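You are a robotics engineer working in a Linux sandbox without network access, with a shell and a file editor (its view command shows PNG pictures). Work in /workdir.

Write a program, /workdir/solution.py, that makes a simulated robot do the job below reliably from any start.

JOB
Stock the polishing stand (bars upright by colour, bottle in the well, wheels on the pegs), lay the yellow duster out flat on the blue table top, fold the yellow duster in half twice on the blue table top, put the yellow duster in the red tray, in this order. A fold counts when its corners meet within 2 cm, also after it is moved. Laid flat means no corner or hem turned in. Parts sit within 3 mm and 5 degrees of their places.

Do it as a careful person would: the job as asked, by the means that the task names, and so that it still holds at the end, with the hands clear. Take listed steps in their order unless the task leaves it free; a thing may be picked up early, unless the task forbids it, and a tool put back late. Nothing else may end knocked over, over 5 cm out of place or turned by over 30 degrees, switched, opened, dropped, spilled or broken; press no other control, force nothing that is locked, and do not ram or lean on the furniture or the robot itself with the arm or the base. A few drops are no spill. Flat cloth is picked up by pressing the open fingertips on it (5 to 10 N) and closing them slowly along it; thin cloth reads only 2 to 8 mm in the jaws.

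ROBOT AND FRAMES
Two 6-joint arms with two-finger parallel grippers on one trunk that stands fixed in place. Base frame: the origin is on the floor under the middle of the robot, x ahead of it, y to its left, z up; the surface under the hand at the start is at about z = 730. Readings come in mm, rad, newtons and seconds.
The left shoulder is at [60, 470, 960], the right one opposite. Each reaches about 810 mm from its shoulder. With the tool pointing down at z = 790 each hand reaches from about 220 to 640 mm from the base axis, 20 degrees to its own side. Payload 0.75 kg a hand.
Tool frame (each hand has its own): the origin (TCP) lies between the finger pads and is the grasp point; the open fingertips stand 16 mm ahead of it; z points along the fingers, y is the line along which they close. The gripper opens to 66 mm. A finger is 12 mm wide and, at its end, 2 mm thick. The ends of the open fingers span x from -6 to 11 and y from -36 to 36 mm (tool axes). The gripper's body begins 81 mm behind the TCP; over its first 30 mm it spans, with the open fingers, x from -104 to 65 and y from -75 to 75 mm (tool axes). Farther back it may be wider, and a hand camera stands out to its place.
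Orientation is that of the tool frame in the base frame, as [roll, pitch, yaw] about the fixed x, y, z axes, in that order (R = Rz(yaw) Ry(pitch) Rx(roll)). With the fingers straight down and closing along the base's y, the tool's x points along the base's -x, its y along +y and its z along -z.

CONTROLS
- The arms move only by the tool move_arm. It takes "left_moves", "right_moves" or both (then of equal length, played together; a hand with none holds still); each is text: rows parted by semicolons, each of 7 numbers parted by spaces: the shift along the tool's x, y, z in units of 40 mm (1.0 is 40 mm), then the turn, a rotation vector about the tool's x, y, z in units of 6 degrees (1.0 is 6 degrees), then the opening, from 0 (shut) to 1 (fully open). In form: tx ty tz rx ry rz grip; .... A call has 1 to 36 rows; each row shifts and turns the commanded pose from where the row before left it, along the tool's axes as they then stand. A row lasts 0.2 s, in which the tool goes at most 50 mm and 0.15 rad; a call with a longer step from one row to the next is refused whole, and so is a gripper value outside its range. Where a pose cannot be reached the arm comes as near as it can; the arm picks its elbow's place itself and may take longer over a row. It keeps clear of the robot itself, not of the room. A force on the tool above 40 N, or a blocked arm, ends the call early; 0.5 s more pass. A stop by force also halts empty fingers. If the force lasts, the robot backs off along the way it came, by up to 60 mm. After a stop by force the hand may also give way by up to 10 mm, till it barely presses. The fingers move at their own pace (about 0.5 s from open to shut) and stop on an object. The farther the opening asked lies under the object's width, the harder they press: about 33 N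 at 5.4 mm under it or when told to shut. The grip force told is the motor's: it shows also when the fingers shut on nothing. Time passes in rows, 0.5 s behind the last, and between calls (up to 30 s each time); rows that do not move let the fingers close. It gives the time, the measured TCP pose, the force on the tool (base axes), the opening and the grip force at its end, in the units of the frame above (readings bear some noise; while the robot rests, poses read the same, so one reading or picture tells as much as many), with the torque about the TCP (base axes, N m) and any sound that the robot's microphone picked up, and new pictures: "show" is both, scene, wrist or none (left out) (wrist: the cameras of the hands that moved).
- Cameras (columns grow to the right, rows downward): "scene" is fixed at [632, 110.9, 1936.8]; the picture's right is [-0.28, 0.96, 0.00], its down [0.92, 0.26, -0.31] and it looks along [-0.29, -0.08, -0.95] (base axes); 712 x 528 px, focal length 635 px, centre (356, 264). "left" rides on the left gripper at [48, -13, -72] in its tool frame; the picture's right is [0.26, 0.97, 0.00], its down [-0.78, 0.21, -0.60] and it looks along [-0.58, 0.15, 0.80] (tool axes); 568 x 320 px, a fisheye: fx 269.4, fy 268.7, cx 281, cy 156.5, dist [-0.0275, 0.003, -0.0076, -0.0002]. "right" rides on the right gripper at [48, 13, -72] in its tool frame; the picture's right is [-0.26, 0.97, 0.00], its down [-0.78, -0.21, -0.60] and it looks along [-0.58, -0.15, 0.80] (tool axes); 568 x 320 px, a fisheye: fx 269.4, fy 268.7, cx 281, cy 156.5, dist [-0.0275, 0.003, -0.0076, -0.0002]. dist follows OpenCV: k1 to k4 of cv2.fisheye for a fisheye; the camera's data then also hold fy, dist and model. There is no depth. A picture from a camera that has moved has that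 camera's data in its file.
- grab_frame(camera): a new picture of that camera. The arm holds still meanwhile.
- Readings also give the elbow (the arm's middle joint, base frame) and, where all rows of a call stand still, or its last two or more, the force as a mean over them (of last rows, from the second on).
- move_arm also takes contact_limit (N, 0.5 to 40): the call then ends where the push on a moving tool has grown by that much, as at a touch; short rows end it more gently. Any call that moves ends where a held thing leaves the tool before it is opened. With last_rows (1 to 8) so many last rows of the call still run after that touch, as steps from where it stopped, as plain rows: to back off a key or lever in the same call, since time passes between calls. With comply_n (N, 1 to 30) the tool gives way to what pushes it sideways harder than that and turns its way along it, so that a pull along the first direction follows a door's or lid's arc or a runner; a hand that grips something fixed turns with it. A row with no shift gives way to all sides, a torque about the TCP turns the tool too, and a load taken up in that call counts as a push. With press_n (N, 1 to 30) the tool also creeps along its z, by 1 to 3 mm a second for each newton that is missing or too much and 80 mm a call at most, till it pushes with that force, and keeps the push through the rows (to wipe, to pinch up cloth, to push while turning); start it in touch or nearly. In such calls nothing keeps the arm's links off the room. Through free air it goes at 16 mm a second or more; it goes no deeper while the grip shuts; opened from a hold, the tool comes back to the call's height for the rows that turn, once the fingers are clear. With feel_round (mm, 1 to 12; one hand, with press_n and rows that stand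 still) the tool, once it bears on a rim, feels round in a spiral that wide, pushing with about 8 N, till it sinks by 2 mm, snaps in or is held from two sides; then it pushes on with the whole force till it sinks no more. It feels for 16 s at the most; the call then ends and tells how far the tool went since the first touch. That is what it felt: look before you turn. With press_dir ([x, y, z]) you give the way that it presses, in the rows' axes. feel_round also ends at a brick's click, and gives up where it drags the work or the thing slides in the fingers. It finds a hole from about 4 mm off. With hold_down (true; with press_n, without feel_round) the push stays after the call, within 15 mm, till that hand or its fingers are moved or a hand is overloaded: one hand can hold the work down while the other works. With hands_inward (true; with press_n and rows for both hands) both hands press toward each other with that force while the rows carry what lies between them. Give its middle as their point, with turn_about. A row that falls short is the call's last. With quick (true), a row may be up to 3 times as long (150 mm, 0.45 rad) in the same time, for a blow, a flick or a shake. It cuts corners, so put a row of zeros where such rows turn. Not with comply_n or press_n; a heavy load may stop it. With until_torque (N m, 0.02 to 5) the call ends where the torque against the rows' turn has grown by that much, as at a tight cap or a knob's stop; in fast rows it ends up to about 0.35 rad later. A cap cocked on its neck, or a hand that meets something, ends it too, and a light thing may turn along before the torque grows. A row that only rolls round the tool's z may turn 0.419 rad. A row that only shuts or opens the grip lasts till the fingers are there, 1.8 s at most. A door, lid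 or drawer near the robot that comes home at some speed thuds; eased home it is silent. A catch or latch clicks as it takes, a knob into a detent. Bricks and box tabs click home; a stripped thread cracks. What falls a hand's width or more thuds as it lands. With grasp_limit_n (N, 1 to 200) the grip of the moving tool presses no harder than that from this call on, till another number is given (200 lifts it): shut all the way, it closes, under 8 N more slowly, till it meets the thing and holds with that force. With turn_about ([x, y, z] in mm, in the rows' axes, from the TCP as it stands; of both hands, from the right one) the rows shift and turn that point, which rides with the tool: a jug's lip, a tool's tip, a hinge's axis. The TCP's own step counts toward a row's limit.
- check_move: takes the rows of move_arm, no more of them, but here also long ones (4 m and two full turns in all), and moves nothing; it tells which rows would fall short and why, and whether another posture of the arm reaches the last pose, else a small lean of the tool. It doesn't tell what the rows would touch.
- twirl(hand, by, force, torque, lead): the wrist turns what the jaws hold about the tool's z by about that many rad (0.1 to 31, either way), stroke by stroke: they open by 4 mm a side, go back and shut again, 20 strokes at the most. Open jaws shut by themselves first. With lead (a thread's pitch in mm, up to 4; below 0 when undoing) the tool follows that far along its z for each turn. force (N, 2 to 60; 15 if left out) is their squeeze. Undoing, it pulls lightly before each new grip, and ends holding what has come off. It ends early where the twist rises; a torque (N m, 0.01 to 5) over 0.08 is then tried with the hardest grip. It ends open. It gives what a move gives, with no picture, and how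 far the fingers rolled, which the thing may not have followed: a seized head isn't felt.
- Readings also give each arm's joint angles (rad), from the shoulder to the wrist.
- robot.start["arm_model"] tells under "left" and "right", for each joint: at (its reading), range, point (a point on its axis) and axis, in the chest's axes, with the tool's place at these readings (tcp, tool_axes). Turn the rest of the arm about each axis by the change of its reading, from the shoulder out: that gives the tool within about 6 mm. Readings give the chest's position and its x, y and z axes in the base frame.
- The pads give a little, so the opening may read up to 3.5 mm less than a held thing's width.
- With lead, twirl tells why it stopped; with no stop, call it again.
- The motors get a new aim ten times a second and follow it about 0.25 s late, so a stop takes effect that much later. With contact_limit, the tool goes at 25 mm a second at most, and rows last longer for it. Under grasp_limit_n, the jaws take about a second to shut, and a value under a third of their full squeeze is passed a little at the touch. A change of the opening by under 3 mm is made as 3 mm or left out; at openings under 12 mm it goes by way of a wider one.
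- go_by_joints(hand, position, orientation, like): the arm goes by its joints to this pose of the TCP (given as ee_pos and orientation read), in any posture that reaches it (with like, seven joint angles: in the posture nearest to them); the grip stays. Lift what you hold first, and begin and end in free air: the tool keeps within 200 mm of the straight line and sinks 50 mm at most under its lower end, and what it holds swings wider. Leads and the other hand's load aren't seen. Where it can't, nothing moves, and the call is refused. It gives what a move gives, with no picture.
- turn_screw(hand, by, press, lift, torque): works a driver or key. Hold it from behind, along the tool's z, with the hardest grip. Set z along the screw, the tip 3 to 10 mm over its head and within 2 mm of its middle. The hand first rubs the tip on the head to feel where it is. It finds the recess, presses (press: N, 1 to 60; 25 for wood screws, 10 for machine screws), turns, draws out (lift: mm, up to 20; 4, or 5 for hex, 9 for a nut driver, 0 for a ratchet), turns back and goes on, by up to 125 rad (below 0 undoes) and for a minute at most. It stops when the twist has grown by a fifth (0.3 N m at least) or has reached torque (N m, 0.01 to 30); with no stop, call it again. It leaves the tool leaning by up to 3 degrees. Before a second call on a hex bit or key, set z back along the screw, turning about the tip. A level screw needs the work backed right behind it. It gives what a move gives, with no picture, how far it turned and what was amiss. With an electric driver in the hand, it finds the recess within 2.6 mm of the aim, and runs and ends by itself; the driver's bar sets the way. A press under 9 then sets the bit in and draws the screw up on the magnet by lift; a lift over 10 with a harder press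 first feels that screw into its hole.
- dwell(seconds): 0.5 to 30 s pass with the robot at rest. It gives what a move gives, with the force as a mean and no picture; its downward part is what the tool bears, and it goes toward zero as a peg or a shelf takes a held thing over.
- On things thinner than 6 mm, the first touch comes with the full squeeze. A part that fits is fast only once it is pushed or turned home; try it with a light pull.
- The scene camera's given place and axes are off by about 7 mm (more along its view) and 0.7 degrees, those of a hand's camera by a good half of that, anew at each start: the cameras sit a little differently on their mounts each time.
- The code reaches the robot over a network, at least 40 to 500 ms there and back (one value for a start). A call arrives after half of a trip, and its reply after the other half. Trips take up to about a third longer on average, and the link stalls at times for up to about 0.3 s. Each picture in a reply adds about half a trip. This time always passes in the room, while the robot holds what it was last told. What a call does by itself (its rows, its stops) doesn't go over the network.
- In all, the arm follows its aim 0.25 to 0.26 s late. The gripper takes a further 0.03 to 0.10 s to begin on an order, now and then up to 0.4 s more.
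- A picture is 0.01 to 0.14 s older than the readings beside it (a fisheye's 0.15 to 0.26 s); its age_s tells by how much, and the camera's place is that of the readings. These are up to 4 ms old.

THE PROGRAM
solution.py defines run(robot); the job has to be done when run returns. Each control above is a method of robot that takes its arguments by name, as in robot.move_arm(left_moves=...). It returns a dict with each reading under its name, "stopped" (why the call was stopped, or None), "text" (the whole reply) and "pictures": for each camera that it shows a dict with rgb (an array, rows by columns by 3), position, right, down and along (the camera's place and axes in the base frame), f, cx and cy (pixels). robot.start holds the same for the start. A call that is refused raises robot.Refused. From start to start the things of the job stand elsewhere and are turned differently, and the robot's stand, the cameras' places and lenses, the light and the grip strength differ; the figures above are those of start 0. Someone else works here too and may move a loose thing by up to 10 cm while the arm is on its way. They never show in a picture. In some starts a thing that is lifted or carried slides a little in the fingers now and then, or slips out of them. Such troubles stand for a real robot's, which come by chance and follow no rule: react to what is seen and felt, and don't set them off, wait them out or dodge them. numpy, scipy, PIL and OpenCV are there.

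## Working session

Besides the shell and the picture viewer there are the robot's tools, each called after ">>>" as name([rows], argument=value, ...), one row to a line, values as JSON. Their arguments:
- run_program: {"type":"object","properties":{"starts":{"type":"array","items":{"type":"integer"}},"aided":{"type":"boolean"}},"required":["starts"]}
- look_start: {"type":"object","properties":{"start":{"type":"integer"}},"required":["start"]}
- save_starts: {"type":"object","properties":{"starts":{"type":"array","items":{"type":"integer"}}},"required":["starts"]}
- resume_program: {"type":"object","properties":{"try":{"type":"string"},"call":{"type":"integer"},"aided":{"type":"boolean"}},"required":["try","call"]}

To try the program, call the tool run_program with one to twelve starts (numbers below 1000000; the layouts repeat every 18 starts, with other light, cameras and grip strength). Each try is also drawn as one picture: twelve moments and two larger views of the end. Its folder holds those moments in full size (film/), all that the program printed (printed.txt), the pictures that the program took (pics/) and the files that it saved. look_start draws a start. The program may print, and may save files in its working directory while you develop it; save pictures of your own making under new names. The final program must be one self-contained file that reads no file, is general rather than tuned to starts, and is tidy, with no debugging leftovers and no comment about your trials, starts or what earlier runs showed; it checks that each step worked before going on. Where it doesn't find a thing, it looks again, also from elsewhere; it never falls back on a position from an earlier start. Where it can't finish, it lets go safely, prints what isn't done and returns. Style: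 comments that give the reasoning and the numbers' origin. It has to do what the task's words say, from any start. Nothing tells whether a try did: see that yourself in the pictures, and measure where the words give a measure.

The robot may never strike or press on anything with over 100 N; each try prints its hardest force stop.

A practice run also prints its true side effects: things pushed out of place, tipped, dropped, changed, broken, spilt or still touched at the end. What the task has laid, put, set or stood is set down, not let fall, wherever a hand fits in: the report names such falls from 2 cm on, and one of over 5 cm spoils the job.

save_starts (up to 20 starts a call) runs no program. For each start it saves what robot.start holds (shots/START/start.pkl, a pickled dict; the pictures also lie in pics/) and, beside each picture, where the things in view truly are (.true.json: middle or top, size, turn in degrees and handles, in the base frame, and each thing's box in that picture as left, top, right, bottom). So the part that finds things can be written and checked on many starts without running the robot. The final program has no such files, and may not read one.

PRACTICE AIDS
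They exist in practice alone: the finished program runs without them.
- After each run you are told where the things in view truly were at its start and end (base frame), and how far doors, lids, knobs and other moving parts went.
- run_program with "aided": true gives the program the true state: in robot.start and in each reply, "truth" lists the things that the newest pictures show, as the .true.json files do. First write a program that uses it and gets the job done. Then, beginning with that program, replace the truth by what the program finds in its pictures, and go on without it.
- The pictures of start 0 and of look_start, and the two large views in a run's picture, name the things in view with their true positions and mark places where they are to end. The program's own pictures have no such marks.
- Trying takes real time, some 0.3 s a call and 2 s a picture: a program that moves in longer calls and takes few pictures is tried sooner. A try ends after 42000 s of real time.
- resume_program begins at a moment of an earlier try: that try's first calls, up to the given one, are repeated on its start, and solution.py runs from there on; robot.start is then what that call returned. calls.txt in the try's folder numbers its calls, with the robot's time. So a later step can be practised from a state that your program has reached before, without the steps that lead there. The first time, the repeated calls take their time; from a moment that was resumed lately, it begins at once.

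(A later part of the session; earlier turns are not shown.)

>>> run_program(starts=[72,73,74,75,76,77,78,80,82,84,89,97], aided=true)

```text
start 72: the program ran to its end; ended at 1635 s after 642 calls; force stops 0; side effects: none; picture: runs/142_start72/film.png
truly, at the start (base frame, mm): compound bar middle [380.0, -221.0, 766.0], turned -118.0 degrees; compound bar middle [386.0, -277.0, 766.0], turned 44.0 degrees; compound bar middle [316.0, 28.0, 766.0], turned 109.0 degrees; felt wheel middle [332.0, -69.0, 739.0], turned 58.0 degrees; felt wheel middle [305.0, -216.0, 739.0], turned 76.0 degrees; felt wheel middle [303.0, -331.0, 739.0], turned 110.0 degrees; polish bottle middle [433.0, -381.0, 770.0], turned -48.0 degrees; yellow duster middle [505.0, 97.0, 750.0], its own corners [[527.0, 59.0, 731.0], [508.0, -37.0, 733.0], [458.0, 104.0, 799.0], [561.0, 197.0, 731.0]], 30% lying open; blue table top top [493.0, 80.0, 730.0], turned 90.0 degrees; red tray top [450.0, 375.0, 734.0], turned 90.0 degrees
truly, at the end (base frame, mm): compound bar middle [562.0, -141.0, 774.0], turned -90.0 degrees; compound bar middle [562.0, -202.0, 774.0], turned 91.0 degrees; compound bar middle [562.0, -263.0, 774.0], turned 90.0 degrees; felt wheel middle [501.0, -230.0, 747.0], turned 26.0 degrees; felt wheel middle [500.0, -146.0, 747.0], turned 47.0 degrees; felt wheel middle [500.0, -314.0, 747.0], turned 111.0 degrees; polish bottle middle [560.0, -330.0, 778.0], turned -3.0 degrees; yellow duster middle [369.0, 105.0, 744.0], its own corners [[290.0, 9.0, 750.0], [417.0, 194.0, 742.0], [428.0, 181.0, 731.0], [290.0, 12.0, 748.0]], 30% lying open; blue table top top [493.0, 80.0, 730.0], turned 90.0 degrees; red tray top [450.0, 375.0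, 734.0], turned 90.0 degrees; brown spares box left lid wing middle [332.0, -685.0, 731.0], turned to 0.0 degrees (shut 90.0, open 0.0); white tray middle [192.0, 682.0, 740.0], turned 0.0 degrees; brown spares box lid middle [428.0, -688.0, 731.0], turned to 0.0 degrees (shut 90.0, open 0.0); brown spares box lid flap middle [428.0, -587.0, 731.0], turned to 0.0 degrees (shut 90.0, open 0.0); brown spares box left back ear middle [322.0, -795.0, 731.0], turned to 0.0 degrees (shut 90.0, open 0.0); clothes brush middle [202.0, 870.0, 778.0], turned 14.0 degrees
truly, parts that move: brown spares box left lid wing turns from 90 (shut) to 0 (open) degrees: 0 at the start, 0 to 0 on the way, 0 at the end; brown spares box lid flap turns from 90 (shut) to 0 (open) degrees: 0 at the start, 0 to 0 on the way, 0 at the end; brown spares box lid turns from 90 (shut) to 0 (open) degrees: 0 at the start, 0 to 0 on the way, 0 at the end; brown spares box left back ear turns from 90 (shut) to 0 (open) degrees: 0 at the start, 0 to 0 on the way, 0 at the end; brown spares box right lid wing turns from 90 (shut) to 0 (open) degrees: 0 at the start, 0 to 0 on the way, 0 at the end; brown spares box back wall turns from 90 (shut) to 0 (open) degrees: -0 at the start, -0 to -0 on the way, -0 at the end; brown spares box right back ear turns from 90 (shut) to 0 (open) degrees: 0 at the start, 0 to 0 on the way, 0 at the end

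start 73: the program ran to its end; ended at 1770 s after 646 calls; force stops 0; side effects: none; picture: runs/142_start73/film.png
truly, at the start (base frame, mm): compound bar middle [346.0, -251.0, 766.0], turned -25.0 degrees; compound bar middle [393.0, -380.0, 766.0], turned -12.0 degrees; compound bar middle [450.0, -95.0, 766.0], turned 85.0 degrees; felt wheel middle [331.0, -138.0, 739.0], turned 109.0 degrees; felt wheel middle [270.0, -233.0, 739.0], turned -90.0 degrees; felt wheel middle [272.0, -318.0, 739.0], turned 6.0 degrees; polish bottle middle [460.0, -449.0, 770.0], turned 62.0 degrees; yellow duster middle [494.0, 43.0, 746.0], its own corners [[521.0, 18.0, 731.0], [486.0, -81.0, 769.0], [434.0, 42.0, 763.0], [547.0, 149.0, 731.0]], 29% lying open; blue table top top [442.0, 30.0, 730.0], turned 90.0 degrees; red tray top [400.0, 325.0, 734.0], turned 90.0 degrees; red tray middle [400.0, 325.0, 742.0], turned -90.0 degrees
truly, at the end (base frame, mm): compound bar middle [513.0, -191.0, 774.0], turned -91.0 degrees; compound bar middle [512.0, -252.0, 774.0], turned 89.0 degrees; compound bar middle [512.0, -312.0, 774.0], turned 91.0 degrees; felt wheel middle [450.0, -364.0, 747.0], turned 71.0 degrees; felt wheel middle [450.0, -195.0, 747.0], turned -79.0 degrees; felt wheel middle [450.0, -279.0, 747.0], turned 5.0 degrees; polish bottle middle [511.0, -379.0, 778.0], turned 94.0 degrees; yellow duster middle [489.0, 102.0, 742.0], its own corners [[413.0, -34.0, 737.0], [513.0, 99.0, 749.0], [549.0, 104.0, 731.0], [399.0, 45.0, 740.0]], 33% lying open; blue table top top [442.0, 30.0, 730.0], turned 90.0 degrees; red tray top [400.0, 325.0, 734.0], turned 90.0 degrees; brown spares box left lid wing middle [282.0, -735.0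, 731.0], turned to 0.0 degrees (shut 90.0, open 0.0); brown spares box lid flap middle [378.0, -636.0, 731.0], turned to 0.0 degrees (shut 90.0, open 0.0); brown spares box lid middle [378.0, -738.0, 731.0], turned to 0.0 degrees (shut 90.0, open 0.0); white tray middle [142.0, 632.0, 740.0], turned 0.0 degrees; clothes brush middle [152.0, 820.0, 778.0], turned 14.0 degrees; brown spares box left back ear middle [272.0, -845.0, 731.0], turned to 0.0 degrees (shut 90.0, open 0.0)
truly, parts that move: brown spares box left lid wing turns from 90 (shut) to 0 (open) degrees: 0 at the start, 0 to 0 on the way, 0 at the end; brown spares box lid flap turns from 90 (shut) to 0 (open) degrees: 0 at the start, 0 to 0 on the way, 0 at the end; brown spares box lid turns from 90 (shut) to 0 (open) degrees: 0 at the start, 0 to 0 on the way, 0 at the end; brown spares box left back ear turns from 90 (shut) to 0 (open) degrees: 0 at the start, 0 to 0 on the way, 0 at the end; brown spares box right lid wing turns from 90 (shut) to 0 (open) degrees: 0 at the start, 0 to 0 on the way, 0 at the end; brown spares box back wall turns from 90 (shut) to 0 (open) degrees: -0 at the start, -0 to -0 on the way, -0 at the end; brown spares box right back ear turns from 90 (shut) to 0 (open) degrees: 0 at the start, 0 to 0 on the way, 0 at the end

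start 74: the program ran to its end; ended at 1742 s after 662 calls; force stops 0; side effects: none; picture: runs/142_start74/film.png
truly, at the start (base frame, mm): compound bar middle [365.0, -97.0, 766.0], turned -58.0 degrees; compound bar middle [350.0, -277.0, 766.0], turned -146.0 degrees; compound bar middle [358.0, 100.0, 766.0], turned -93.0 degrees; felt wheel middle [356.0, 11.0, 739.0], turned 157.0 degrees; felt wheel middle [262.0, -129.0, 739.0], turned -120.0 degrees; felt wheel middle [262.0, -318.0, 739.0], turned -33.0 degrees; polish bottle middle [355.0, -344.0, 770.0], turned -60.0 degrees; yellow duster middle [482.0, 165.0, 745.0], its own corners [[507.0, 137.0, 731.0], [481.0, 27.0, 754.0], [413.0, 162.0, 759.0], [507.0, 285.0, 731.0]], 32% lying open; blue table top top [442.0, 130.0, 730.0], turned 90.0 degrees; red tray top [400.0, 425.0, 734.0], turned 90.0 degrees; red tray middle [400.0, 425.0, 742.0], turned -90.0 degrees
truly, at the end (base frame, mm): compound bar middle [512.0, -92.0, 774.0], turned -90.0 degrees; compound bar middle [513.0, -152.0, 774.0], turned -90.0 degrees; compound bar middle [513.0, -212.0, 774.0], turned -90.0 degrees; felt wheel middle [450.0, -180.0, 747.0], turned 108.0 degrees; felt wheel middle [450.0, -96.0, 747.0], turned -104.0 degrees; felt wheel middle [450.0, -265.0, 747.0], turned 116.0 degrees; polish bottle middle [509.0, -280.0, 778.0], turned -18.0 degrees; yellow duster middle [381.0, 143.0, 742.0], its own corners [[415.0, 77.0, 731.0], [408.0, 125.0, 731.0], [422.0, 84.0, 744.0], [435.0, 69.0, 743.0]], 26% lying open; blue table top top [442.0, 130.0, 730.0], turned 90.0 degrees; red tray top [400.0, 425.0, 734.0], turned 90.0 degrees; brown spares box left lid wing middle [282.0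, -635.0, 731.0], turned to 0.0 degrees (shut 90.0, open 0.0); brown spares box lid middle [378.0, -638.0, 731.0], turned to 0.0 degrees (shut 90.0, open 0.0); brown spares box left back ear middle [272.0, -745.0, 731.0], turned to 0.0 degrees (shut 90.0, open 0.0); brown spares box back wall middle [378.0, -745.0, 731.0], turned to -0.0 degrees (shut 90.0, open 0.0); brown spares box lid flap middle [378.0, -537.0, 731.0], turned to 0.0 degrees (shut 90.0, open 0.0); white tray middle [142.0, 732.0, 740.0], turned 0.0 degrees
truly, parts that move: brown spares box left lid wing turns from 90 (shut) to 0 (open) degrees: 0 at the start, 0 to 0 on the way, 0 at the end; brown spares box lid turns from 90 (shut) to 0 (open) degrees: 0 at the start, 0 to 0 on the way, 0 at the end; brown spares box left back ear turns from 90 (shut) to 0 (open) degrees: 0 at the start, 0 to 0 on the way, 0 at the end; brown spares box lid flap turns from 90 (shut) to 0 (open) degrees: 0 at the start, 0 to 0 on the way, 0 at the end; brown spares box back wall turns from 90 (shut) to 0 (open) degrees: -0 at the start, -0 to -0 on the way, -0 at the end; brown spares box right lid wing turns from 90 (shut) to 0 (open) degrees: 0 at the start, 0 to 0 on the way, 0 at the end; brown spares box left side turns from 90 (shut) to 0 (open) degrees: 0 at the start, 0 to 0 on the way, 0 at the end; brown spares box right back ear turns from 90 (shut) to 0 (open) degrees: 0 at the start, 0 to 0 on the way, 0 at the end

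start 75: the program ran to its end; ended at 1776 s after 690 calls; force stops 0; side effects: none; picture: runs/142_start75/film.png
truly, at the start (base frame, mm): compound bar middle [408.0, 40.0, 766.0], turned 84.0 degrees; compound bar middle [397.0, -142.0, 766.0], turned -137.0 degrees; compound bar middle [400.0, 148.0, 766.0], turned -72.0 degrees; felt wheel middle [334.0, 76.0, 739.0], turned -101.0 degrees; felt wheel middle [392.0, -36.0, 739.0], turned 82.0 degrees; felt wheel middle [315.0, -138.0, 739.0], turned 66.0 degrees; polish bottle middle [335.0, -211.0, 770.0], turned -4.0 degrees; yellow duster middle [527.0, 267.0, 745.0], its own corners [[549.0, 228.0, 731.0], [515.0, 124.0, 733.0], [478.0, 260.0, 764.0], [602.0, 371.0, 731.0]], 30% lying open; blue table top top [493.0, 230.0, 730.0], turned 90.0 degrees; red tray top [450.0, 525.0, 734.0], turned 90.0 degrees; red tray middle [450.0, 525.0, 742.0], turned -90.0 degrees
truly, at the end (base frame, mm): compound bar middle [562.0, 8.0, 774.0], turned 92.0 degrees; compound bar middle [562.0, -52.0, 774.0], turned -89.0 degrees; compound bar middle [562.0, -112.0, 774.0], turned -90.0 degrees; felt wheel middle [500.0, -164.0, 747.0], turned -133.0 degrees; felt wheel middle [500.0, -80.0, 747.0], turned 40.0 degrees; felt wheel middle [501.0, 4.0, 747.0], turned 114.0 degrees; polish bottle middle [561.0, -180.0, 778.0], turned 0.0 degrees; yellow duster middle [487.0, 242.0, 741.0], its own corners [[456.0, 173.0, 737.0], [321.0, 198.0, 743.0], [477.0, 181.0, 745.0], [599.0, 358.0, 744.0]], 41% lying open; blue table top top [493.0, 230.0, 730.0], turned 90.0 degrees; red tray top [450.0, 525.0, 734.0], turned 90.0 degrees; brown spares box left back ear middle [322.0, -645.0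, 731.0], turned to 0.0 degrees (shut 90.0, open 0.0); brown spares box left lid wing middle [332.0, -535.0, 731.0], turned to 0.0 degrees (shut 90.0, open 0.0); brown spares box left side middle [321.0, -757.0, 731.0], turned to 0.0 degrees (shut 90.0, open 0.0); brown spares box back wall middle [428.0, -645.0, 731.0], turned to -0.0 degrees (shut 90.0, open 0.0); brown spares box lid middle [428.0, -538.0, 731.0], turned to 0.0 degrees (shut 90.0, open 0.0); red tray middle [450.0, 525.0, 742.0], turned -90.0 degrees
truly, parts that move: brown spares box left back ear turns from 90 (shut) to 0 (open) degrees: 0 at the start, 0 to 0 on the way, 0 at the end; brown spares box left lid wing turns from 90 (shut) to 0 (open) degrees: 0 at the start, 0 to 0 on the way, 0 at the end; brown spares box left side turns from 90 (shut) to 0 (open) degrees: 0 at the start, 0 to 0 on the way, 0 at the end; brown spares box back wall turns from 90 (shut) to 0 (open) degrees: -0 at the start, -0 to -0 on the way, -0 at the end; brown spares box lid turns from 90 (shut) to 0 (open) degrees: 0 at the start, 0 to 0 on the way, 0 at the end; brown spares box lid flap turns from 90 (shut) to 0 (open) degrees: 0 at the start, 0 to 0 on the way, 0 at the end; brown spares box right lid wing turns from 90 (shut) to 0 (open) degrees: 0 at the start, 0 to 0 on the way, 0 at the end; brown spares box front wall turns from 90 (shut) to 0 (open) degrees: -0 at the start, -0 to -0 on the way, -0 at the end

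start 76: the program ran to its end; ended at 1983 s after 809 calls; force stops 0; side effects: none; picture: runs/142_start76/film.png
truly, at the start (base frame, mm): compound bar middle [313.0, -194.0, 766.0], turned -53.0 degrees; compound bar middle [411.0, -243.0, 766.0], turned 65.0 degrees; compound bar middle [345.0, 22.0, 766.0], turned -35.0 degrees; felt wheel middle [321.0, -43.0, 739.0], turned -92.0 degrees; felt wheel middle [394.0, -142.0, 739.0], turned 127.0 degrees; felt wheel middle [308.0, -267.0, 739.0], turned -152.0 degrees; polish bottle middle [435.0, -299.0, 770.0], turned -135.0 degrees; yellow duster middle [404.0, 155.0, 745.0], its own corners [[432.0, 129.0, 731.0], [417.0, 13.0, 736.0], [339.0, 176.0, 763.0], [452.0, 263.0, 731.0]], 30% lying open; blue table top top [493.0, 130.0, 730.0], turned 90.0 degrees; red tray top [450.0, 425.0, 734.0], turned 90.0 degrees; red tray middle [450.0, 425.0, 742.0], turned -90.0 degrees
truly, at the end (base frame, mm): compound bar middle [561.0, -92.0, 774.0], turned 90.0 degrees; compound bar middle [562.0, -151.0, 774.0], turned -90.0 degrees; compound bar middle [563.0, -211.0, 774.0], turned -90.0 degrees; felt wheel middle [500.0, -264.0, 747.0], turned -129.0 degrees; felt wheel middle [500.0, -180.0, 747.0], turned 102.0 degrees; felt wheel middle [500.0, -96.0, 747.0], turned -173.0 degrees; polish bottle middle [560.0, -279.0, 778.0], turned -150.0 degrees; yellow duster middle [401.0, 123.0, 733.0], its own corners [[264.0, 273.0, 731.0], [287.0, 2.0, 733.0], [547.0, -24.0, 733.0], [516.0, 238.0, 733.0]], 95% lying open; blue table top top [493.0, 130.0, 730.0], turned 90.0 degrees; red tray top [450.0, 425.0, 734.0], turned 90.0 degrees; brown spares box left lid wing middle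 [332.0, -635.0, 731.0], turned to 0.0 degrees (shut 90.0, open 0.0); brown spares box left back ear middle [322.0, -745.0, 731.0], turned to 0.0 degrees (shut 90.0, open 0.0); white tray middle [192.0, 732.0, 740.0], turned 0.0 degrees; brown spares box lid middle [428.0, -638.0, 731.0], turned to 0.0 degrees (shut 90.0, open 0.0); brown spares box lid flap middle [428.0, -537.0, 731.0], turned to 0.0 degrees (shut 90.0, open 0.0); brown spares box back wall middle [428.0, -745.0, 731.0], turned to -0.0 degrees (shut 90.0, open 0.0)
truly, parts that move: brown spares box left lid wing turns from 90 (shut) to 0 (open) degrees: 0 at the start, 0 to 0 on the way, 0 at the end; brown spares box left back ear turns from 90 (shut) to 0 (open) degrees: 0 at the start, 0 to 0 on the way, 0 at the end; brown spares box lid turns from 90 (shut) to 0 (open) degrees: 0 at the start, 0 to 0 on the way, 0 at the end; brown spares box lid flap turns from 90 (shut) to 0 (open) degrees: 0 at the start, 0 to 0 on the way, 0 at the end; brown spares box back wall turns from 90 (shut) to 0 (open) degrees: -0 at the start, -0 to -0 on the way, -0 at the end; brown spares box right lid wing turns from 90 (shut) to 0 (open) degrees: 0 at the start, 0 to 0 on the way, 0 at the end; brown spares box left side turns from 90 (shut) to 0 (open) degrees: 0 at the start, 0 to 0 on the way, 0 at the end; brown spares box right back ear turns from 90 (shut) to 0 (open) degrees: 0 at the start, 0 to 0 on the way, 0 at the end

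start 77: the program ran to its end; ended at 1623 s after 619 calls; force stops 0; side effects: none; picture: runs/142_start77/film.png
truly, at the start (base frame, mm): compound bar middle [318.0, -245.0, 766.0], turned -79.0 degrees; compound bar middle [332.0, -351.0, 766.0], turned 146.0 degrees; compound bar middle [345.0, -90.0, 766.0], turned 83.0 degrees; felt wheel middle [267.0, -38.0, 739.0], turned -105.0 degrees; felt wheel middle [268.0, -180.0, 739.0], turned -95.0 degrees; felt wheel middle [253.0, -360.0, 739.0], turned 106.0 degrees; polish bottle middle [379.0, -293.0, 770.0], turned -7.0 degrees; yellow duster middle [478.0, 50.0, 744.0], its own corners [[484.0, 11.0, 731.0], [457.0, -85.0, 732.0], [430.0, 80.0, 763.0], [550.0, 176.0, 731.0]], 30% lying open; blue table top top [442.0, 30.0, 730.0], turned 90.0 degrees; red tray top [400.0, 325.0, 734.0], turned 90.0 degrees; red tray middle [400.0, 325.0, 742.0], turned -90.0 degrees
truly, at the end (base frame, mm): compound bar middle [511.0, -192.0, 774.0], turned -90.0 degrees; compound bar middle [513.0, -252.0, 774.0], turned -90.0 degrees; compound bar middle [512.0, -312.0, 774.0], turned 91.0 degrees; felt wheel middle [450.0, -364.0, 747.0], turned -100.0 degrees; felt wheel middle [450.0, -280.0, 747.0], turned -81.0 degrees; felt wheel middle [451.0, -196.0, 747.0], turned 93.0 degrees; polish bottle middle [511.0, -380.0, 778.0], turned 4.0 degrees; yellow duster middle [408.0, 20.0, 733.0], its own corners [[279.0, 172.0, 731.0], [543.0, 140.0, 757.0], [547.0, -135.0, 732.0], [256.0, -113.0, 731.0]], 95% lying open; blue table top top [442.0, 30.0, 730.0], turned 90.0 degrees; red tray top [400.0, 325.0, 734.0], turned 90.0 degrees; brown spares box left lid wing middle [282.0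, -735.0, 731.0], turned to 0.0 degrees (shut 90.0, open 0.0); brown spares box lid flap middle [378.0, -637.0, 731.0], turned to 0.0 degrees (shut 90.0, open 0.0); white tray middle [142.0, 632.0, 740.0], turned 0.0 degrees; brown spares box lid middle [378.0, -738.0, 731.0], turned to 0.0 degrees (shut 90.0, open 0.0); clothes brush middle [152.0, 820.0, 778.0], turned 14.0 degrees; brown spares box left back ear middle [272.0, -845.0, 731.0], turned to 0.0 degrees (shut 90.0, open 0.0)
truly, parts that move: brown spares box left lid wing turns from 90 (shut) to 0 (open) degrees: 0 at the start, 0 to 0 on the way, 0 at the end; brown spares box lid flap turns from 90 (shut) to 0 (open) degrees: 0 at the start, 0 to 0 on the way, 0 at the end; brown spares box lid turns from 90 (shut) to 0 (open) degrees: 0 at the start, 0 to 0 on the way, 0 at the end; brown spares box left back ear turns from 90 (shut) to 0 (open) degrees: 0 at the start, 0 to 0 on the way, 0 at the end; brown spares box right lid wing turns from 90 (shut) to 0 (open) degrees: 0 at the start, 0 to 0 on the way, 0 at the end; brown spares box back wall turns from 90 (shut) to 0 (open) degrees: -0 at the start, -0 to -0 on the way, -0 at the end; brown spares box right back ear turns from 90 (shut) to 0 (open) degrees: 0 at the start, 0 to 0 on the way, 0 at the end

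start 78: the program ran to its end; ended at 1732 s after 617 calls; force stops 0; side effects: none; picture: runs/142_start78/film.png
truly, at the start (base frame, mm): compound bar middle [270.0, -117.0, 766.0], turned 112.0 degrees; compound bar middle [383.0, -219.0, 766.0], turned -3.0 degrees; compound bar middle [321.0, 54.0, 766.0], turned -34.0 degrees; felt wheel middle [253.0, 27.0, 739.0], turned -88.0 degrees; felt wheel middle [255.0, -198.0, 739.0], turned 69.0 degrees; felt wheel middle [274.0, -278.0, 739.0], turned 18.0 degrees; polish bottle middle [344.0, -304.0, 770.0], turned 123.0 degrees; yellow duster middle [466.0, 169.0, 747.0], its own corners [[489.0, 138.0, 731.0], [419.0, 59.0, 762.0], [417.0, 203.0, 785.0], [535.0, 276.0, 731.0]], 24% lying open; blue table top top [442.0, 130.0, 730.0], turned 90.0 degrees; red tray top [400.0, 425.0, 734.0], turned 90.0 degrees; red tray middle [400.0, 425.0, 742.0], turned -90.0 degrees
truly, at the end (base frame, mm): compound bar middle [512.0, -92.0, 774.0], turned 88.0 degrees; compound bar middle [513.0, -151.0, 774.0], turned 90.0 degrees; compound bar middle [513.0, -211.0, 774.0], turned 90.0 degrees; felt wheel middle [450.0, -96.0, 747.0], turned -74.0 degrees; felt wheel middle [450.0, -264.0, 747.0], turned 88.0 degrees; felt wheel middle [450.0, -180.0, 747.0], turned -49.0 degrees; polish bottle middle [510.0, -279.0, 778.0], turned 136.0 degrees; yellow duster middle [456.0, 184.0, 737.0], its own corners [[360.0, 56.0, 735.0], [561.0, 164.0, 752.0], [532.0, 230.0, 731.0], [360.0, 92.0, 735.0]], 43% lying open; blue table top top [442.0, 130.0, 730.0], turned 90.0 degrees; red tray top [400.0, 425.0, 734.0], turned 90.0 degrees; brown spares box left lid wing middle [282.0, -635.0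, 731.0], turned to 0.0 degrees (shut 90.0, open 0.0); brown spares box lid middle [378.0, -638.0, 731.0], turned to 0.0 degrees (shut 90.0, open 0.0); brown spares box left back ear middle [272.0, -745.0, 731.0], turned to 0.0 degrees (shut 90.0, open 0.0); brown spares box lid flap middle [378.0, -537.0, 731.0], turned to 0.0 degrees (shut 90.0, open 0.0); brown spares box back wall middle [378.0, -745.0, 731.0], turned to -0.0 degrees (shut 90.0, open 0.0); white tray middle [142.0, 732.0, 740.0], turned 0.0 degrees
truly, parts that move: brown spares box left lid wing turns from 90 (shut) to 0 (open) degrees: 0 at the start, 0 to 0 on the way, 0 at the end; brown spares box lid turns from 90 (shut) to 0 (open) degrees: 0 at the start, 0 to 0 on the way, 0 at the end; brown spares box left back ear turns from 90 (shut) to 0 (open) degrees: 0 at the start, 0 to 0 on the way, 0 at the end; brown spares box lid flap turns from 90 (shut) to 0 (open) degrees: 0 at the start, 0 to 0 on the way, 0 at the end; brown spares box back wall turns from 90 (shut) to 0 (open) degrees: -0 at the start, -0 to -0 on the way, -0 at the end; brown spares box right lid wing turns from 90 (shut) to 0 (open) degrees: 0 at the start, 0 to 0 on the way, 0 at the end

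start 80: the program ran to its end; ended at 1955 s after 643 calls; force stops 0; side effects: none; picture: runs/142_start80/film.png
truly, at the start (base frame, mm): compound bar middle [299.0, -40.0, 766.0], turned -81.0 degrees; compound bar middle [442.0, -165.0, 766.0], turned 36.0 degrees; compound bar middle [427.0, -28.0, 766.0], turned -56.0 degrees; felt wheel middle [317.0, 35.0, 739.0], turned 20.0 degrees; felt wheel middle [316.0, -105.0, 739.0], turned 102.0 degrees; felt wheel middle [308.0, -230.0, 739.0], turned 75.0 degrees; polish bottle middle [445.0, -232.0, 770.0], turned 38.0 degrees; yellow duster middle [460.0, 188.0, 746.0], its own corners [[466.0, 164.0, 731.0], [401.0, 97.0, 770.0], [427.0, 218.0, 760.0], [536.0, 281.0, 731.0]], 31% lying open; blue table top top [493.0, 180.0, 730.0], turned 90.0 degrees; red tray top [450.0, 475.0, 734.0], turned 90.0 degrees; red tray middle [450.0, 475.0, 742.0], turned -90.0 degrees
truly, at the end (base frame, mm): compound bar middle [561.0, -43.0, 774.0], turned 90.0 degrees; compound bar middle [562.0, -101.0, 774.0], turned -90.0 degrees; compound bar middle [561.0, -162.0, 774.0], turned -90.0 degrees; felt wheel middle [500.0, -130.0, 747.0], turned -4.0 degrees; felt wheel middle [500.0, -214.0, 747.0], turned 81.0 degrees; felt wheel middle [500.0, -46.0, 747.0], turned -141.0 degrees; polish bottle middle [561.0, -230.0, 778.0], turned 70.0 degrees; yellow duster middle [486.0, 195.0, 738.0], its own corners [[316.0, 130.0, 733.0], [419.0, 252.0, 733.0], [674.0, 260.0, 734.0], [463.0, 80.0, 756.0]], 50% lying open; blue table top top [493.0, 180.0, 730.0], turned 90.0 degrees; red tray top [450.0, 475.0, 734.0], turned 90.0 degrees; brown spares box left back ear middle [322.0, -695.0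, 731.0], turned to 0.0 degrees (shut 90.0, open 0.0); brown spares box left lid wing middle [332.0, -585.0, 731.0], turned to 0.0 degrees (shut 90.0, open 0.0); white tray middle [192.0, 782.0, 740.0], turned 0.0 degrees; brown spares box lid middle [428.0, -588.0, 731.0], turned to 0.0 degrees (shut 90.0, open 0.0); brown spares box back wall middle [428.0, -695.0, 731.0], turned to -0.0 degrees (shut 90.0, open 0.0); brown spares box left side middle [321.0, -807.0, 731.0], turned to 0.0 degrees (shut 90.0, open 0.0)
truly, parts that move: brown spares box left back ear turns from 90 (shut) to 0 (open) degrees: 0 at the start, 0 to 0 on the way, 0 at the end; brown spares box left lid wing turns from 90 (shut) to 0 (open) degrees: 0 at the start, 0 to 0 on the way, 0 at the end; brown spares box lid turns from 90 (shut) to 0 (open) degrees: 0 at the start, 0 to 0 on the way, 0 at the end; brown spares box back wall turns from 90 (shut) to 0 (open) degrees: -0 at the start, -0 to -0 on the way, -0 at the end; brown spares box left side turns from 90 (shut) to 0 (open) degrees: 0 at the start, 0 to 0 on the way, 0 at the end; brown spares box lid flap turns from 90 (shut) to 0 (open) degrees: 0 at the start, 0 to 0 on the way, 0 at the end; brown spares box right lid wing turns from 90 (shut) to 0 (open) degrees: 0 at the start, 0 to 0 on the way, 0 at the end

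start 82: the program ran to its end; ended at 1794 s after 750 calls; force stops 0; side effects: none; picture: runs/142_start82/film.png
truly, at the start (base frame, mm): compound bar middle [349.0, -170.0, 766.0], turned 67.0 degrees; compound bar middle [390.0, -274.0, 766.0], turned -53.0 degrees; compound bar middle [391.0, -39.0, 766.0], turned -106.0 degrees; felt wheel middle [259.0, -108.0, 739.0], turned 2.0 degrees; felt wheel middle [256.0, -188.0, 739.0], turned 94.0 degrees; felt wheel middle [317.0, -275.0, 739.0], turned 72.0 degrees; polish bottle middle [299.0, -360.0, 770.0], turned -42.0 degrees; yellow duster middle [465.0, 96.0, 748.0], its own corners [[476.0, 79.0, 731.0], [472.0, -24.0, 731.0], [410.0, 76.0, 790.0], [486.0, 240.0, 731.0]], 27% lying open; blue table top top [442.0, 80.0, 730.0], turned 90.0 degrees; red tray top [400.0, 375.0, 734.0], turned 90.0 degrees; red tray middle [400.0, 375.0, 742.0], turned -90.0 degrees
truly, at the end (base frame, mm): compound bar middle [513.0, -142.0, 774.0], turned 90.0 degrees; compound bar middle [512.0, -202.0, 774.0], turned 90.0 degrees; compound bar middle [512.0, -262.0, 774.0], turned -90.0 degrees; felt wheel middle [450.0, -230.0, 747.0], turned -8.0 degrees; felt wheel middle [450.0, -146.0, 747.0], turned 112.0 degrees; felt wheel middle [450.0, -314.0, 747.0], turned 55.0 degrees; polish bottle middle [510.0, -330.0, 778.0], turned -27.0 degrees; yellow duster middle [437.0, 118.0, 737.0], its own corners [[354.0, 4.0, 736.0], [391.0, 81.0, 754.0], [608.0, 222.0, 731.0], [406.0, 91.0, 754.0]], 32% lying open; blue table top top [442.0, 80.0, 730.0], turned 90.0 degrees; red tray top [400.0, 375.0, 734.0], turned 90.0 degrees; brown spares box left lid wing middle [282.0, -685.0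, 731.0], turned to 0.0 degrees (shut 90.0, open 0.0); brown spares box lid middle [378.0, -688.0, 731.0], turned to 0.0 degrees (shut 90.0, open 0.0); brown spares box lid flap middle [378.0, -587.0, 731.0], turned to 0.0 degrees (shut 90.0, open 0.0); white tray middle [142.0, 682.0, 740.0], turned 0.0 degrees; brown spares box left back ear middle [272.0, -795.0, 731.0], turned to 0.0 degrees (shut 90.0, open 0.0); brown spares box back wall middle [378.0, -795.0, 731.0], turned to -0.0 degrees (shut 90.0, open 0.0)
truly, parts that move: brown spares box left lid wing turns from 90 (shut) to 0 (open) degrees: 0 at the start, 0 to 0 on the way, 0 at the end; brown spares box lid flap turns from 90 (shut) to 0 (open) degrees: 0 at the start, 0 to 0 on the way, 0 at the end; brown spares box lid turns from 90 (shut) to 0 (open) degrees: 0 at the start, 0 to 0 on the way, 0 at the end; brown spares box left back ear turns from 90 (shut) to 0 (open) degrees: 0 at the start, 0 to 0 on the way, 0 at the end; brown spares box back wall turns from 90 (shut) to 0 (open) degrees: -0 at the start, -0 to -0 on the way, -0 at the end; brown spares box right lid wing turns from 90 (shut) to 0 (open) degrees: 0 at the start, 0 to 0 on the way, 0 at the end; brown spares box left side turns from 90 (shut) to 0 (open) degrees: 0 at the start, 0 to 0 on the way, 0 at the end; brown spares box right back ear turns from 90 (shut) to 0 (open) degrees: 0 at the start, 0 to 0 on the way, 0 at the end

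start 84: the program ran to its end; ended at 1490 s after 567 calls; force stops 0; side effects: none; picture: runs/142_start84/film.png
truly, at the start (base frame, mm): compound bar middle [317.0, -146.0, 766.0], turned -97.0 degrees; compound bar middle [318.0, -277.0, 766.0], turned -119.0 degrees; compound bar middle [337.0, -81.0, 766.0], turned 106.0 degrees; felt wheel middle [254.0, -140.0, 739.0], turned -4.0 degrees; felt wheel middle [236.0, -265.0, 739.0], turned 100.0 degrees; felt wheel middle [296.0, -342.0, 739.0], turned 86.0 degrees; polish bottle middle [274.0, -411.0, 770.0], turned 124.0 degrees; yellow duster middle [437.0, 42.0, 744.0], its own corners [[463.0, 10.0, 731.0], [443.0, -96.0, 733.0], [366.0, 31.0, 746.0], [494.0, 162.0, 731.0]], 28% lying open; blue table top top [392.0, 30.0, 730.0], turned 90.0 degrees; red tray top [350.0, 325.0, 734.0], turned 90.0 degrees; red tray middle [350.0, 325.0, 742.0], turned -90.0 degrees
truly, at the end (base frame, mm): compound bar middle [463.0, -192.0, 774.0], turned -90.0 degrees; compound bar middle [463.0, -253.0, 774.0], turned -90.0 degrees; compound bar middle [463.0, -311.0, 774.0], turned 90.0 degrees; felt wheel middle [400.0, -280.0, 747.0], turned -10.0 degrees; felt wheel middle [400.0, -196.0, 747.0], turned -112.0 degrees; felt wheel middle [400.0, -364.0, 747.0], turned 76.0 degrees; polish bottle middle [461.0, -379.0, 778.0], turned 163.0 degrees; yellow duster middle [347.0, 320.0, 739.0], its own corners [[284.0, 246.0, 736.0], [278.0, 255.0, 743.0], [276.0, 249.0, 750.0], [283.0, 246.0, 742.0]], 27% lying open; blue table top top [392.0, 30.0, 730.0], turned 90.0 degrees; red tray top [350.0, 325.0, 734.0], turned 90.0 degrees; brown spares box lid flap middle [328.0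, -636.0, 731.0], turned to 0.0 degrees (shut 90.0, open 0.0); brown spares box lid middle [328.0, -738.0, 731.0], turned to 0.0 degrees (shut 90.0, open 0.0); brown spares box left lid wing middle [232.0, -735.0, 731.0], turned to 0.0 degrees (shut 90.0, open 0.0); brown spares box right lid wing middle [425.0, -735.0, 731.0], turned to 0.0 degrees (shut 90.0, open 0.0); brown spares box back wall middle [328.0, -845.0, 731.0], turned to -0.0 degrees (shut 90.0, open 0.0); brown spares box left back ear middle [222.0, -845.0, 731.0], turned to 0.0 degrees (shut 90.0, open 0.0)
truly, parts that move: brown spares box lid flap turns from 90 (shut) to 0 (open) degrees: 0 at the start, 0 to 0 on the way, 0 at the end; brown spares box left lid wing turns from 90 (shut) to 0 (open) degrees: 0 at the start, 0 to 0 on the way, 0 at the end; brown spares box lid turns from 90 (shut) to 0 (open) degrees: 0 at the start, 0 to 0 on the way, 0 at the end; brown spares box right lid wing turns from 90 (shut) to 0 (open) degrees: 0 at the start, 0 to 0 on the way, 0 at the end; brown spares box back wall turns from 90 (shut) to 0 (open) degrees: -0 at the start, -0 to -0 on the way, -0 at the end; brown spares box left back ear turns from 90 (shut) to 0 (open) degrees: 0 at the start, 0 to 0 on the way, 0 at the end; brown spares box right back ear turns from 90 (shut) to 0 (open) degrees: 0 at the start, 0 to 0 on the way, 0 at the end

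start 89: the program ran to its end; ended at 1886 s after 641 calls; force stops 0; side effects: none; picture: runs/142_start89/film.png
truly, at the start (base frame, mm): compound bar middle [407.0, -51.0, 766.0], turned -80.0 degrees; compound bar middle [421.0, -119.0, 766.0], turned -76.0 degrees; compound bar middle [377.0, 6.0, 766.0], turned -104.0 degrees; felt wheel middle [392.0, 130.0, 739.0], turned 67.0 degrees; felt wheel middle [311.0, -42.0, 739.0], turned -116.0 degrees; felt wheel middle [343.0, -187.0, 739.0], turned 129.0 degrees; polish bottle middle [435.0, -208.0, 770.0], turned -18.0 degrees; yellow duster middle [508.0, 230.0, 747.0], its own corners [[535.0, 212.0, 731.0], [530.0, 92.0, 731.0], [436.0, 222.0, 767.0], [556.0, 347.0, 731.0]], 30% lying open; blue table top top [492.0, 230.0, 730.0], turned 90.0 degrees; red tray top [450.0, 525.0, 734.0], turned 90.0 degrees; red tray middle [450.0, 525.0, 742.0], turned -90.0 degrees
truly, at the end (base frame, mm): compound bar middle [561.0, 9.0, 774.0], turned -90.0 degrees; compound bar middle [562.0, -51.0, 774.0], turned -90.0 degrees; compound bar middle [562.0, -112.0, 774.0], turned -89.0 degrees; felt wheel middle [500.0, -79.0, 747.0], turned 28.0 degrees; felt wheel middle [500.0, 4.0, 747.0], turned -77.0 degrees; felt wheel middle [500.0, -164.0, 747.0], turned 98.0 degrees; polish bottle middle [561.0, -180.0, 778.0], turned -14.0 degrees; yellow duster middle [502.0, 249.0, 742.0], its own corners [[364.0, 175.0, 731.0], [503.0, 269.0, 739.0], [578.0, 375.0, 748.0], [500.0, 133.0, 731.0]], 32% lying open; blue table top top [492.0, 230.0, 730.0], turned 90.0 degrees; red tray top [450.0, 525.0, 734.0], turned 90.0 degrees; brown spares box left back ear middle [322.0, -645.0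, 731.0], turned to 0.0 degrees (shut 90.0, open 0.0); brown spares box left lid wing middle [332.0, -535.0, 731.0], turned to 0.0 degrees (shut 90.0, open 0.0); brown spares box left side middle [322.0, -757.0, 731.0], turned to 0.0 degrees (shut 90.0, open 0.0); brown spares box back wall middle [428.0, -645.0, 731.0], turned to -0.0 degrees (shut 90.0, open 0.0); brown spares box lid middle [428.0, -538.0, 731.0], turned to 0.0 degrees (shut 90.0, open 0.0); brown spares box middle [428.0, -757.0, 731.0], turned 0.0 degrees
truly, parts that move: brown spares box left back ear turns from 90 (shut) to 0 (open) degrees: 0 at the start, 0 to 0 on the way, 0 at the end; brown spares box left lid wing turns from 90 (shut) to 0 (open) degrees: 0 at the start, 0 to 0 on the way, 0 at the end; brown spares box left side turns from 90 (shut) to 0 (open) degrees: 0 at the start, 0 to 0 on the way, 0 at the end; brown spares box back wall turns from 90 (shut) to 0 (open) degrees: -0 at the start, -0 to -0 on the way, -0 at the end; brown spares box lid turns from 90 (shut) to 0 (open) degrees: 0 at the start, 0 to 0 on the way, 0 at the end; brown spares box lid flap turns from 90 (shut) to 0 (open) degrees: 0 at the start, 0 to 0 on the way, 0 at the end; brown spares box right lid wing turns from 90 (shut) to 0 (open) degrees: 0 at the start, 0 to 0 on the way, 0 at the end

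start 97: the program ran to its end; ended at 1980 s after 699 calls; force stops 0; side effects: none; picture: runs/142_start97/film.png
truly, at the start (base frame, mm): compound bar middle [200.0, -67.0, 766.0], turned -53.0 degrees; compound bar middle [324.0, -287.0, 766.0], turned -116.0 degrees; compound bar middle [327.0, -80.0, 766.0], turned -99.0 degrees; felt wheel middle [246.0, 30.0, 739.0], turned -53.0 degrees; felt wheel middle [318.0, -196.0, 739.0], turned 88.0 degrees; felt wheel middle [236.0, -333.0, 739.0], turned 119.0 degrees; polish bottle middle [335.0, -372.0, 770.0], turned 44.0 degrees; yellow duster middle [428.0, 96.0, 746.0], its own corners [[445.0, 62.0, 731.0], [417.0, -46.0, 733.0], [407.0, 166.0, 766.0], [493.0, 189.0, 731.0]], 31% lying open; blue table top top [393.0, 80.0, 730.0], turned 90.0 degrees; red tray top [350.0, 375.0, 734.0], turned 90.0 degrees; brown spares box lid flap middle [328.0, -587.0, 731.0], turned to 0.0 degrees (shut 90.0, open 0.0); brown spares box right lid wing middle [424.0, -685.0, 731.0], turned to 0.0 degrees (shut 90.0, open 0.0); brown spares box lid middle [328.0, -688.0, 731.0], turned to 0.0 degrees (shut 90.0, open 0.0); red tray middle [350.0, 375.0, 742.0], turned -90.0 degrees; brown spares box left lid wing middle [232.0, -685.0, 731.0], turned to 0.0 degrees (shut 90.0, open 0.0); brown spares box right back ear middle [434.0, -795.0, 731.0], turned to 0.0 degrees (shut 90.0, open 0.0)
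truly, at the end (base frame, mm): compound bar middle [219.0, 89.0, 747.0], turned 98.0 degrees; compound bar middle [462.0, -202.0, 774.0], turned -90.0 degrees; compound bar middle [462.0, -262.0, 774.0], turned -89.0 degrees; felt wheel middle [400.0, -146.0, 747.0], turned 176.0 degrees; felt wheel middle [400.0, -314.0, 747.0], turned 56.0 degrees; felt wheel middle [400.0, -230.0, 747.0], turned -102.0 degrees; polish bottle middle [461.0, -330.0, 778.0], turned 69.0 degrees; yellow duster middle [369.0, 122.0, 737.0], its own corners [[451.0, 70.0, 731.0], [415.0, 46.0, 731.0], [418.0, 38.0, 739.0], [416.0, 75.0, 737.0]], 27% lying open; blue table top top [393.0, 80.0, 730.0], turned 90.0 degrees; red tray top [350.0, 375.0, 734.0], turned 90.0 degrees; brown spares box left lid wing middle [232.0, -685.0, 731.0], turned to 0.0 degrees (shut 90.0, open 0.0); brown spares box lid flap middle [328.0, -587.0, 731.0], turned to 0.0 degrees (shut 90.0, open 0.0); brown spares box lid middle [328.0, -688.0, 731.0], turned to 0.0 degrees (shut 90.0, open 0.0); brown spares box right lid wing middle [424.0, -685.0, 731.0], turned to 0.0 degrees (shut 90.0, open 0.0); brown spares box left back ear middle [222.0, -795.0, 731.0], turned to 0.0 degrees (shut 90.0, open 0.0); brown spares box back wall middle [328.0, -795.0, 731.0], turned to -0.0 degrees (shut 90.0, open 0.0)
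truly, parts that move: brown spares box lid flap turns from 90 (shut) to 0 (open) degrees: 0 at the start, 0 to 0 on the way, 0 at the end; brown spares box right lid wing turns from 90 (shut) to 0 (open) degrees: 0 at the start, 0 to 0 on the way, 0 at the end; brown spares box lid turns from 90 (shut) to 0 (open) degrees: 0 at the start, 0 to 0 on the way, 0 at the end; brown spares box left lid wing turns from 90 (shut) to 0 (open) degrees: 0 at the start, 0 to 0 on the way, 0 at the end; brown spares box right back ear turns from 90 (shut) to 0 (open) degrees: 0 at the start, 0 to 0 on the way, 0 at the end; brown spares box left back ear turns from 90 (shut) to 0 (open) degrees: 0 at the start, 0 to 0 on the way, 0 at the end; brown spares box back wall turns from 90 (shut) to 0 (open) degrees: -0 at the start, -0 to -0 on the way, -0 at the end
```

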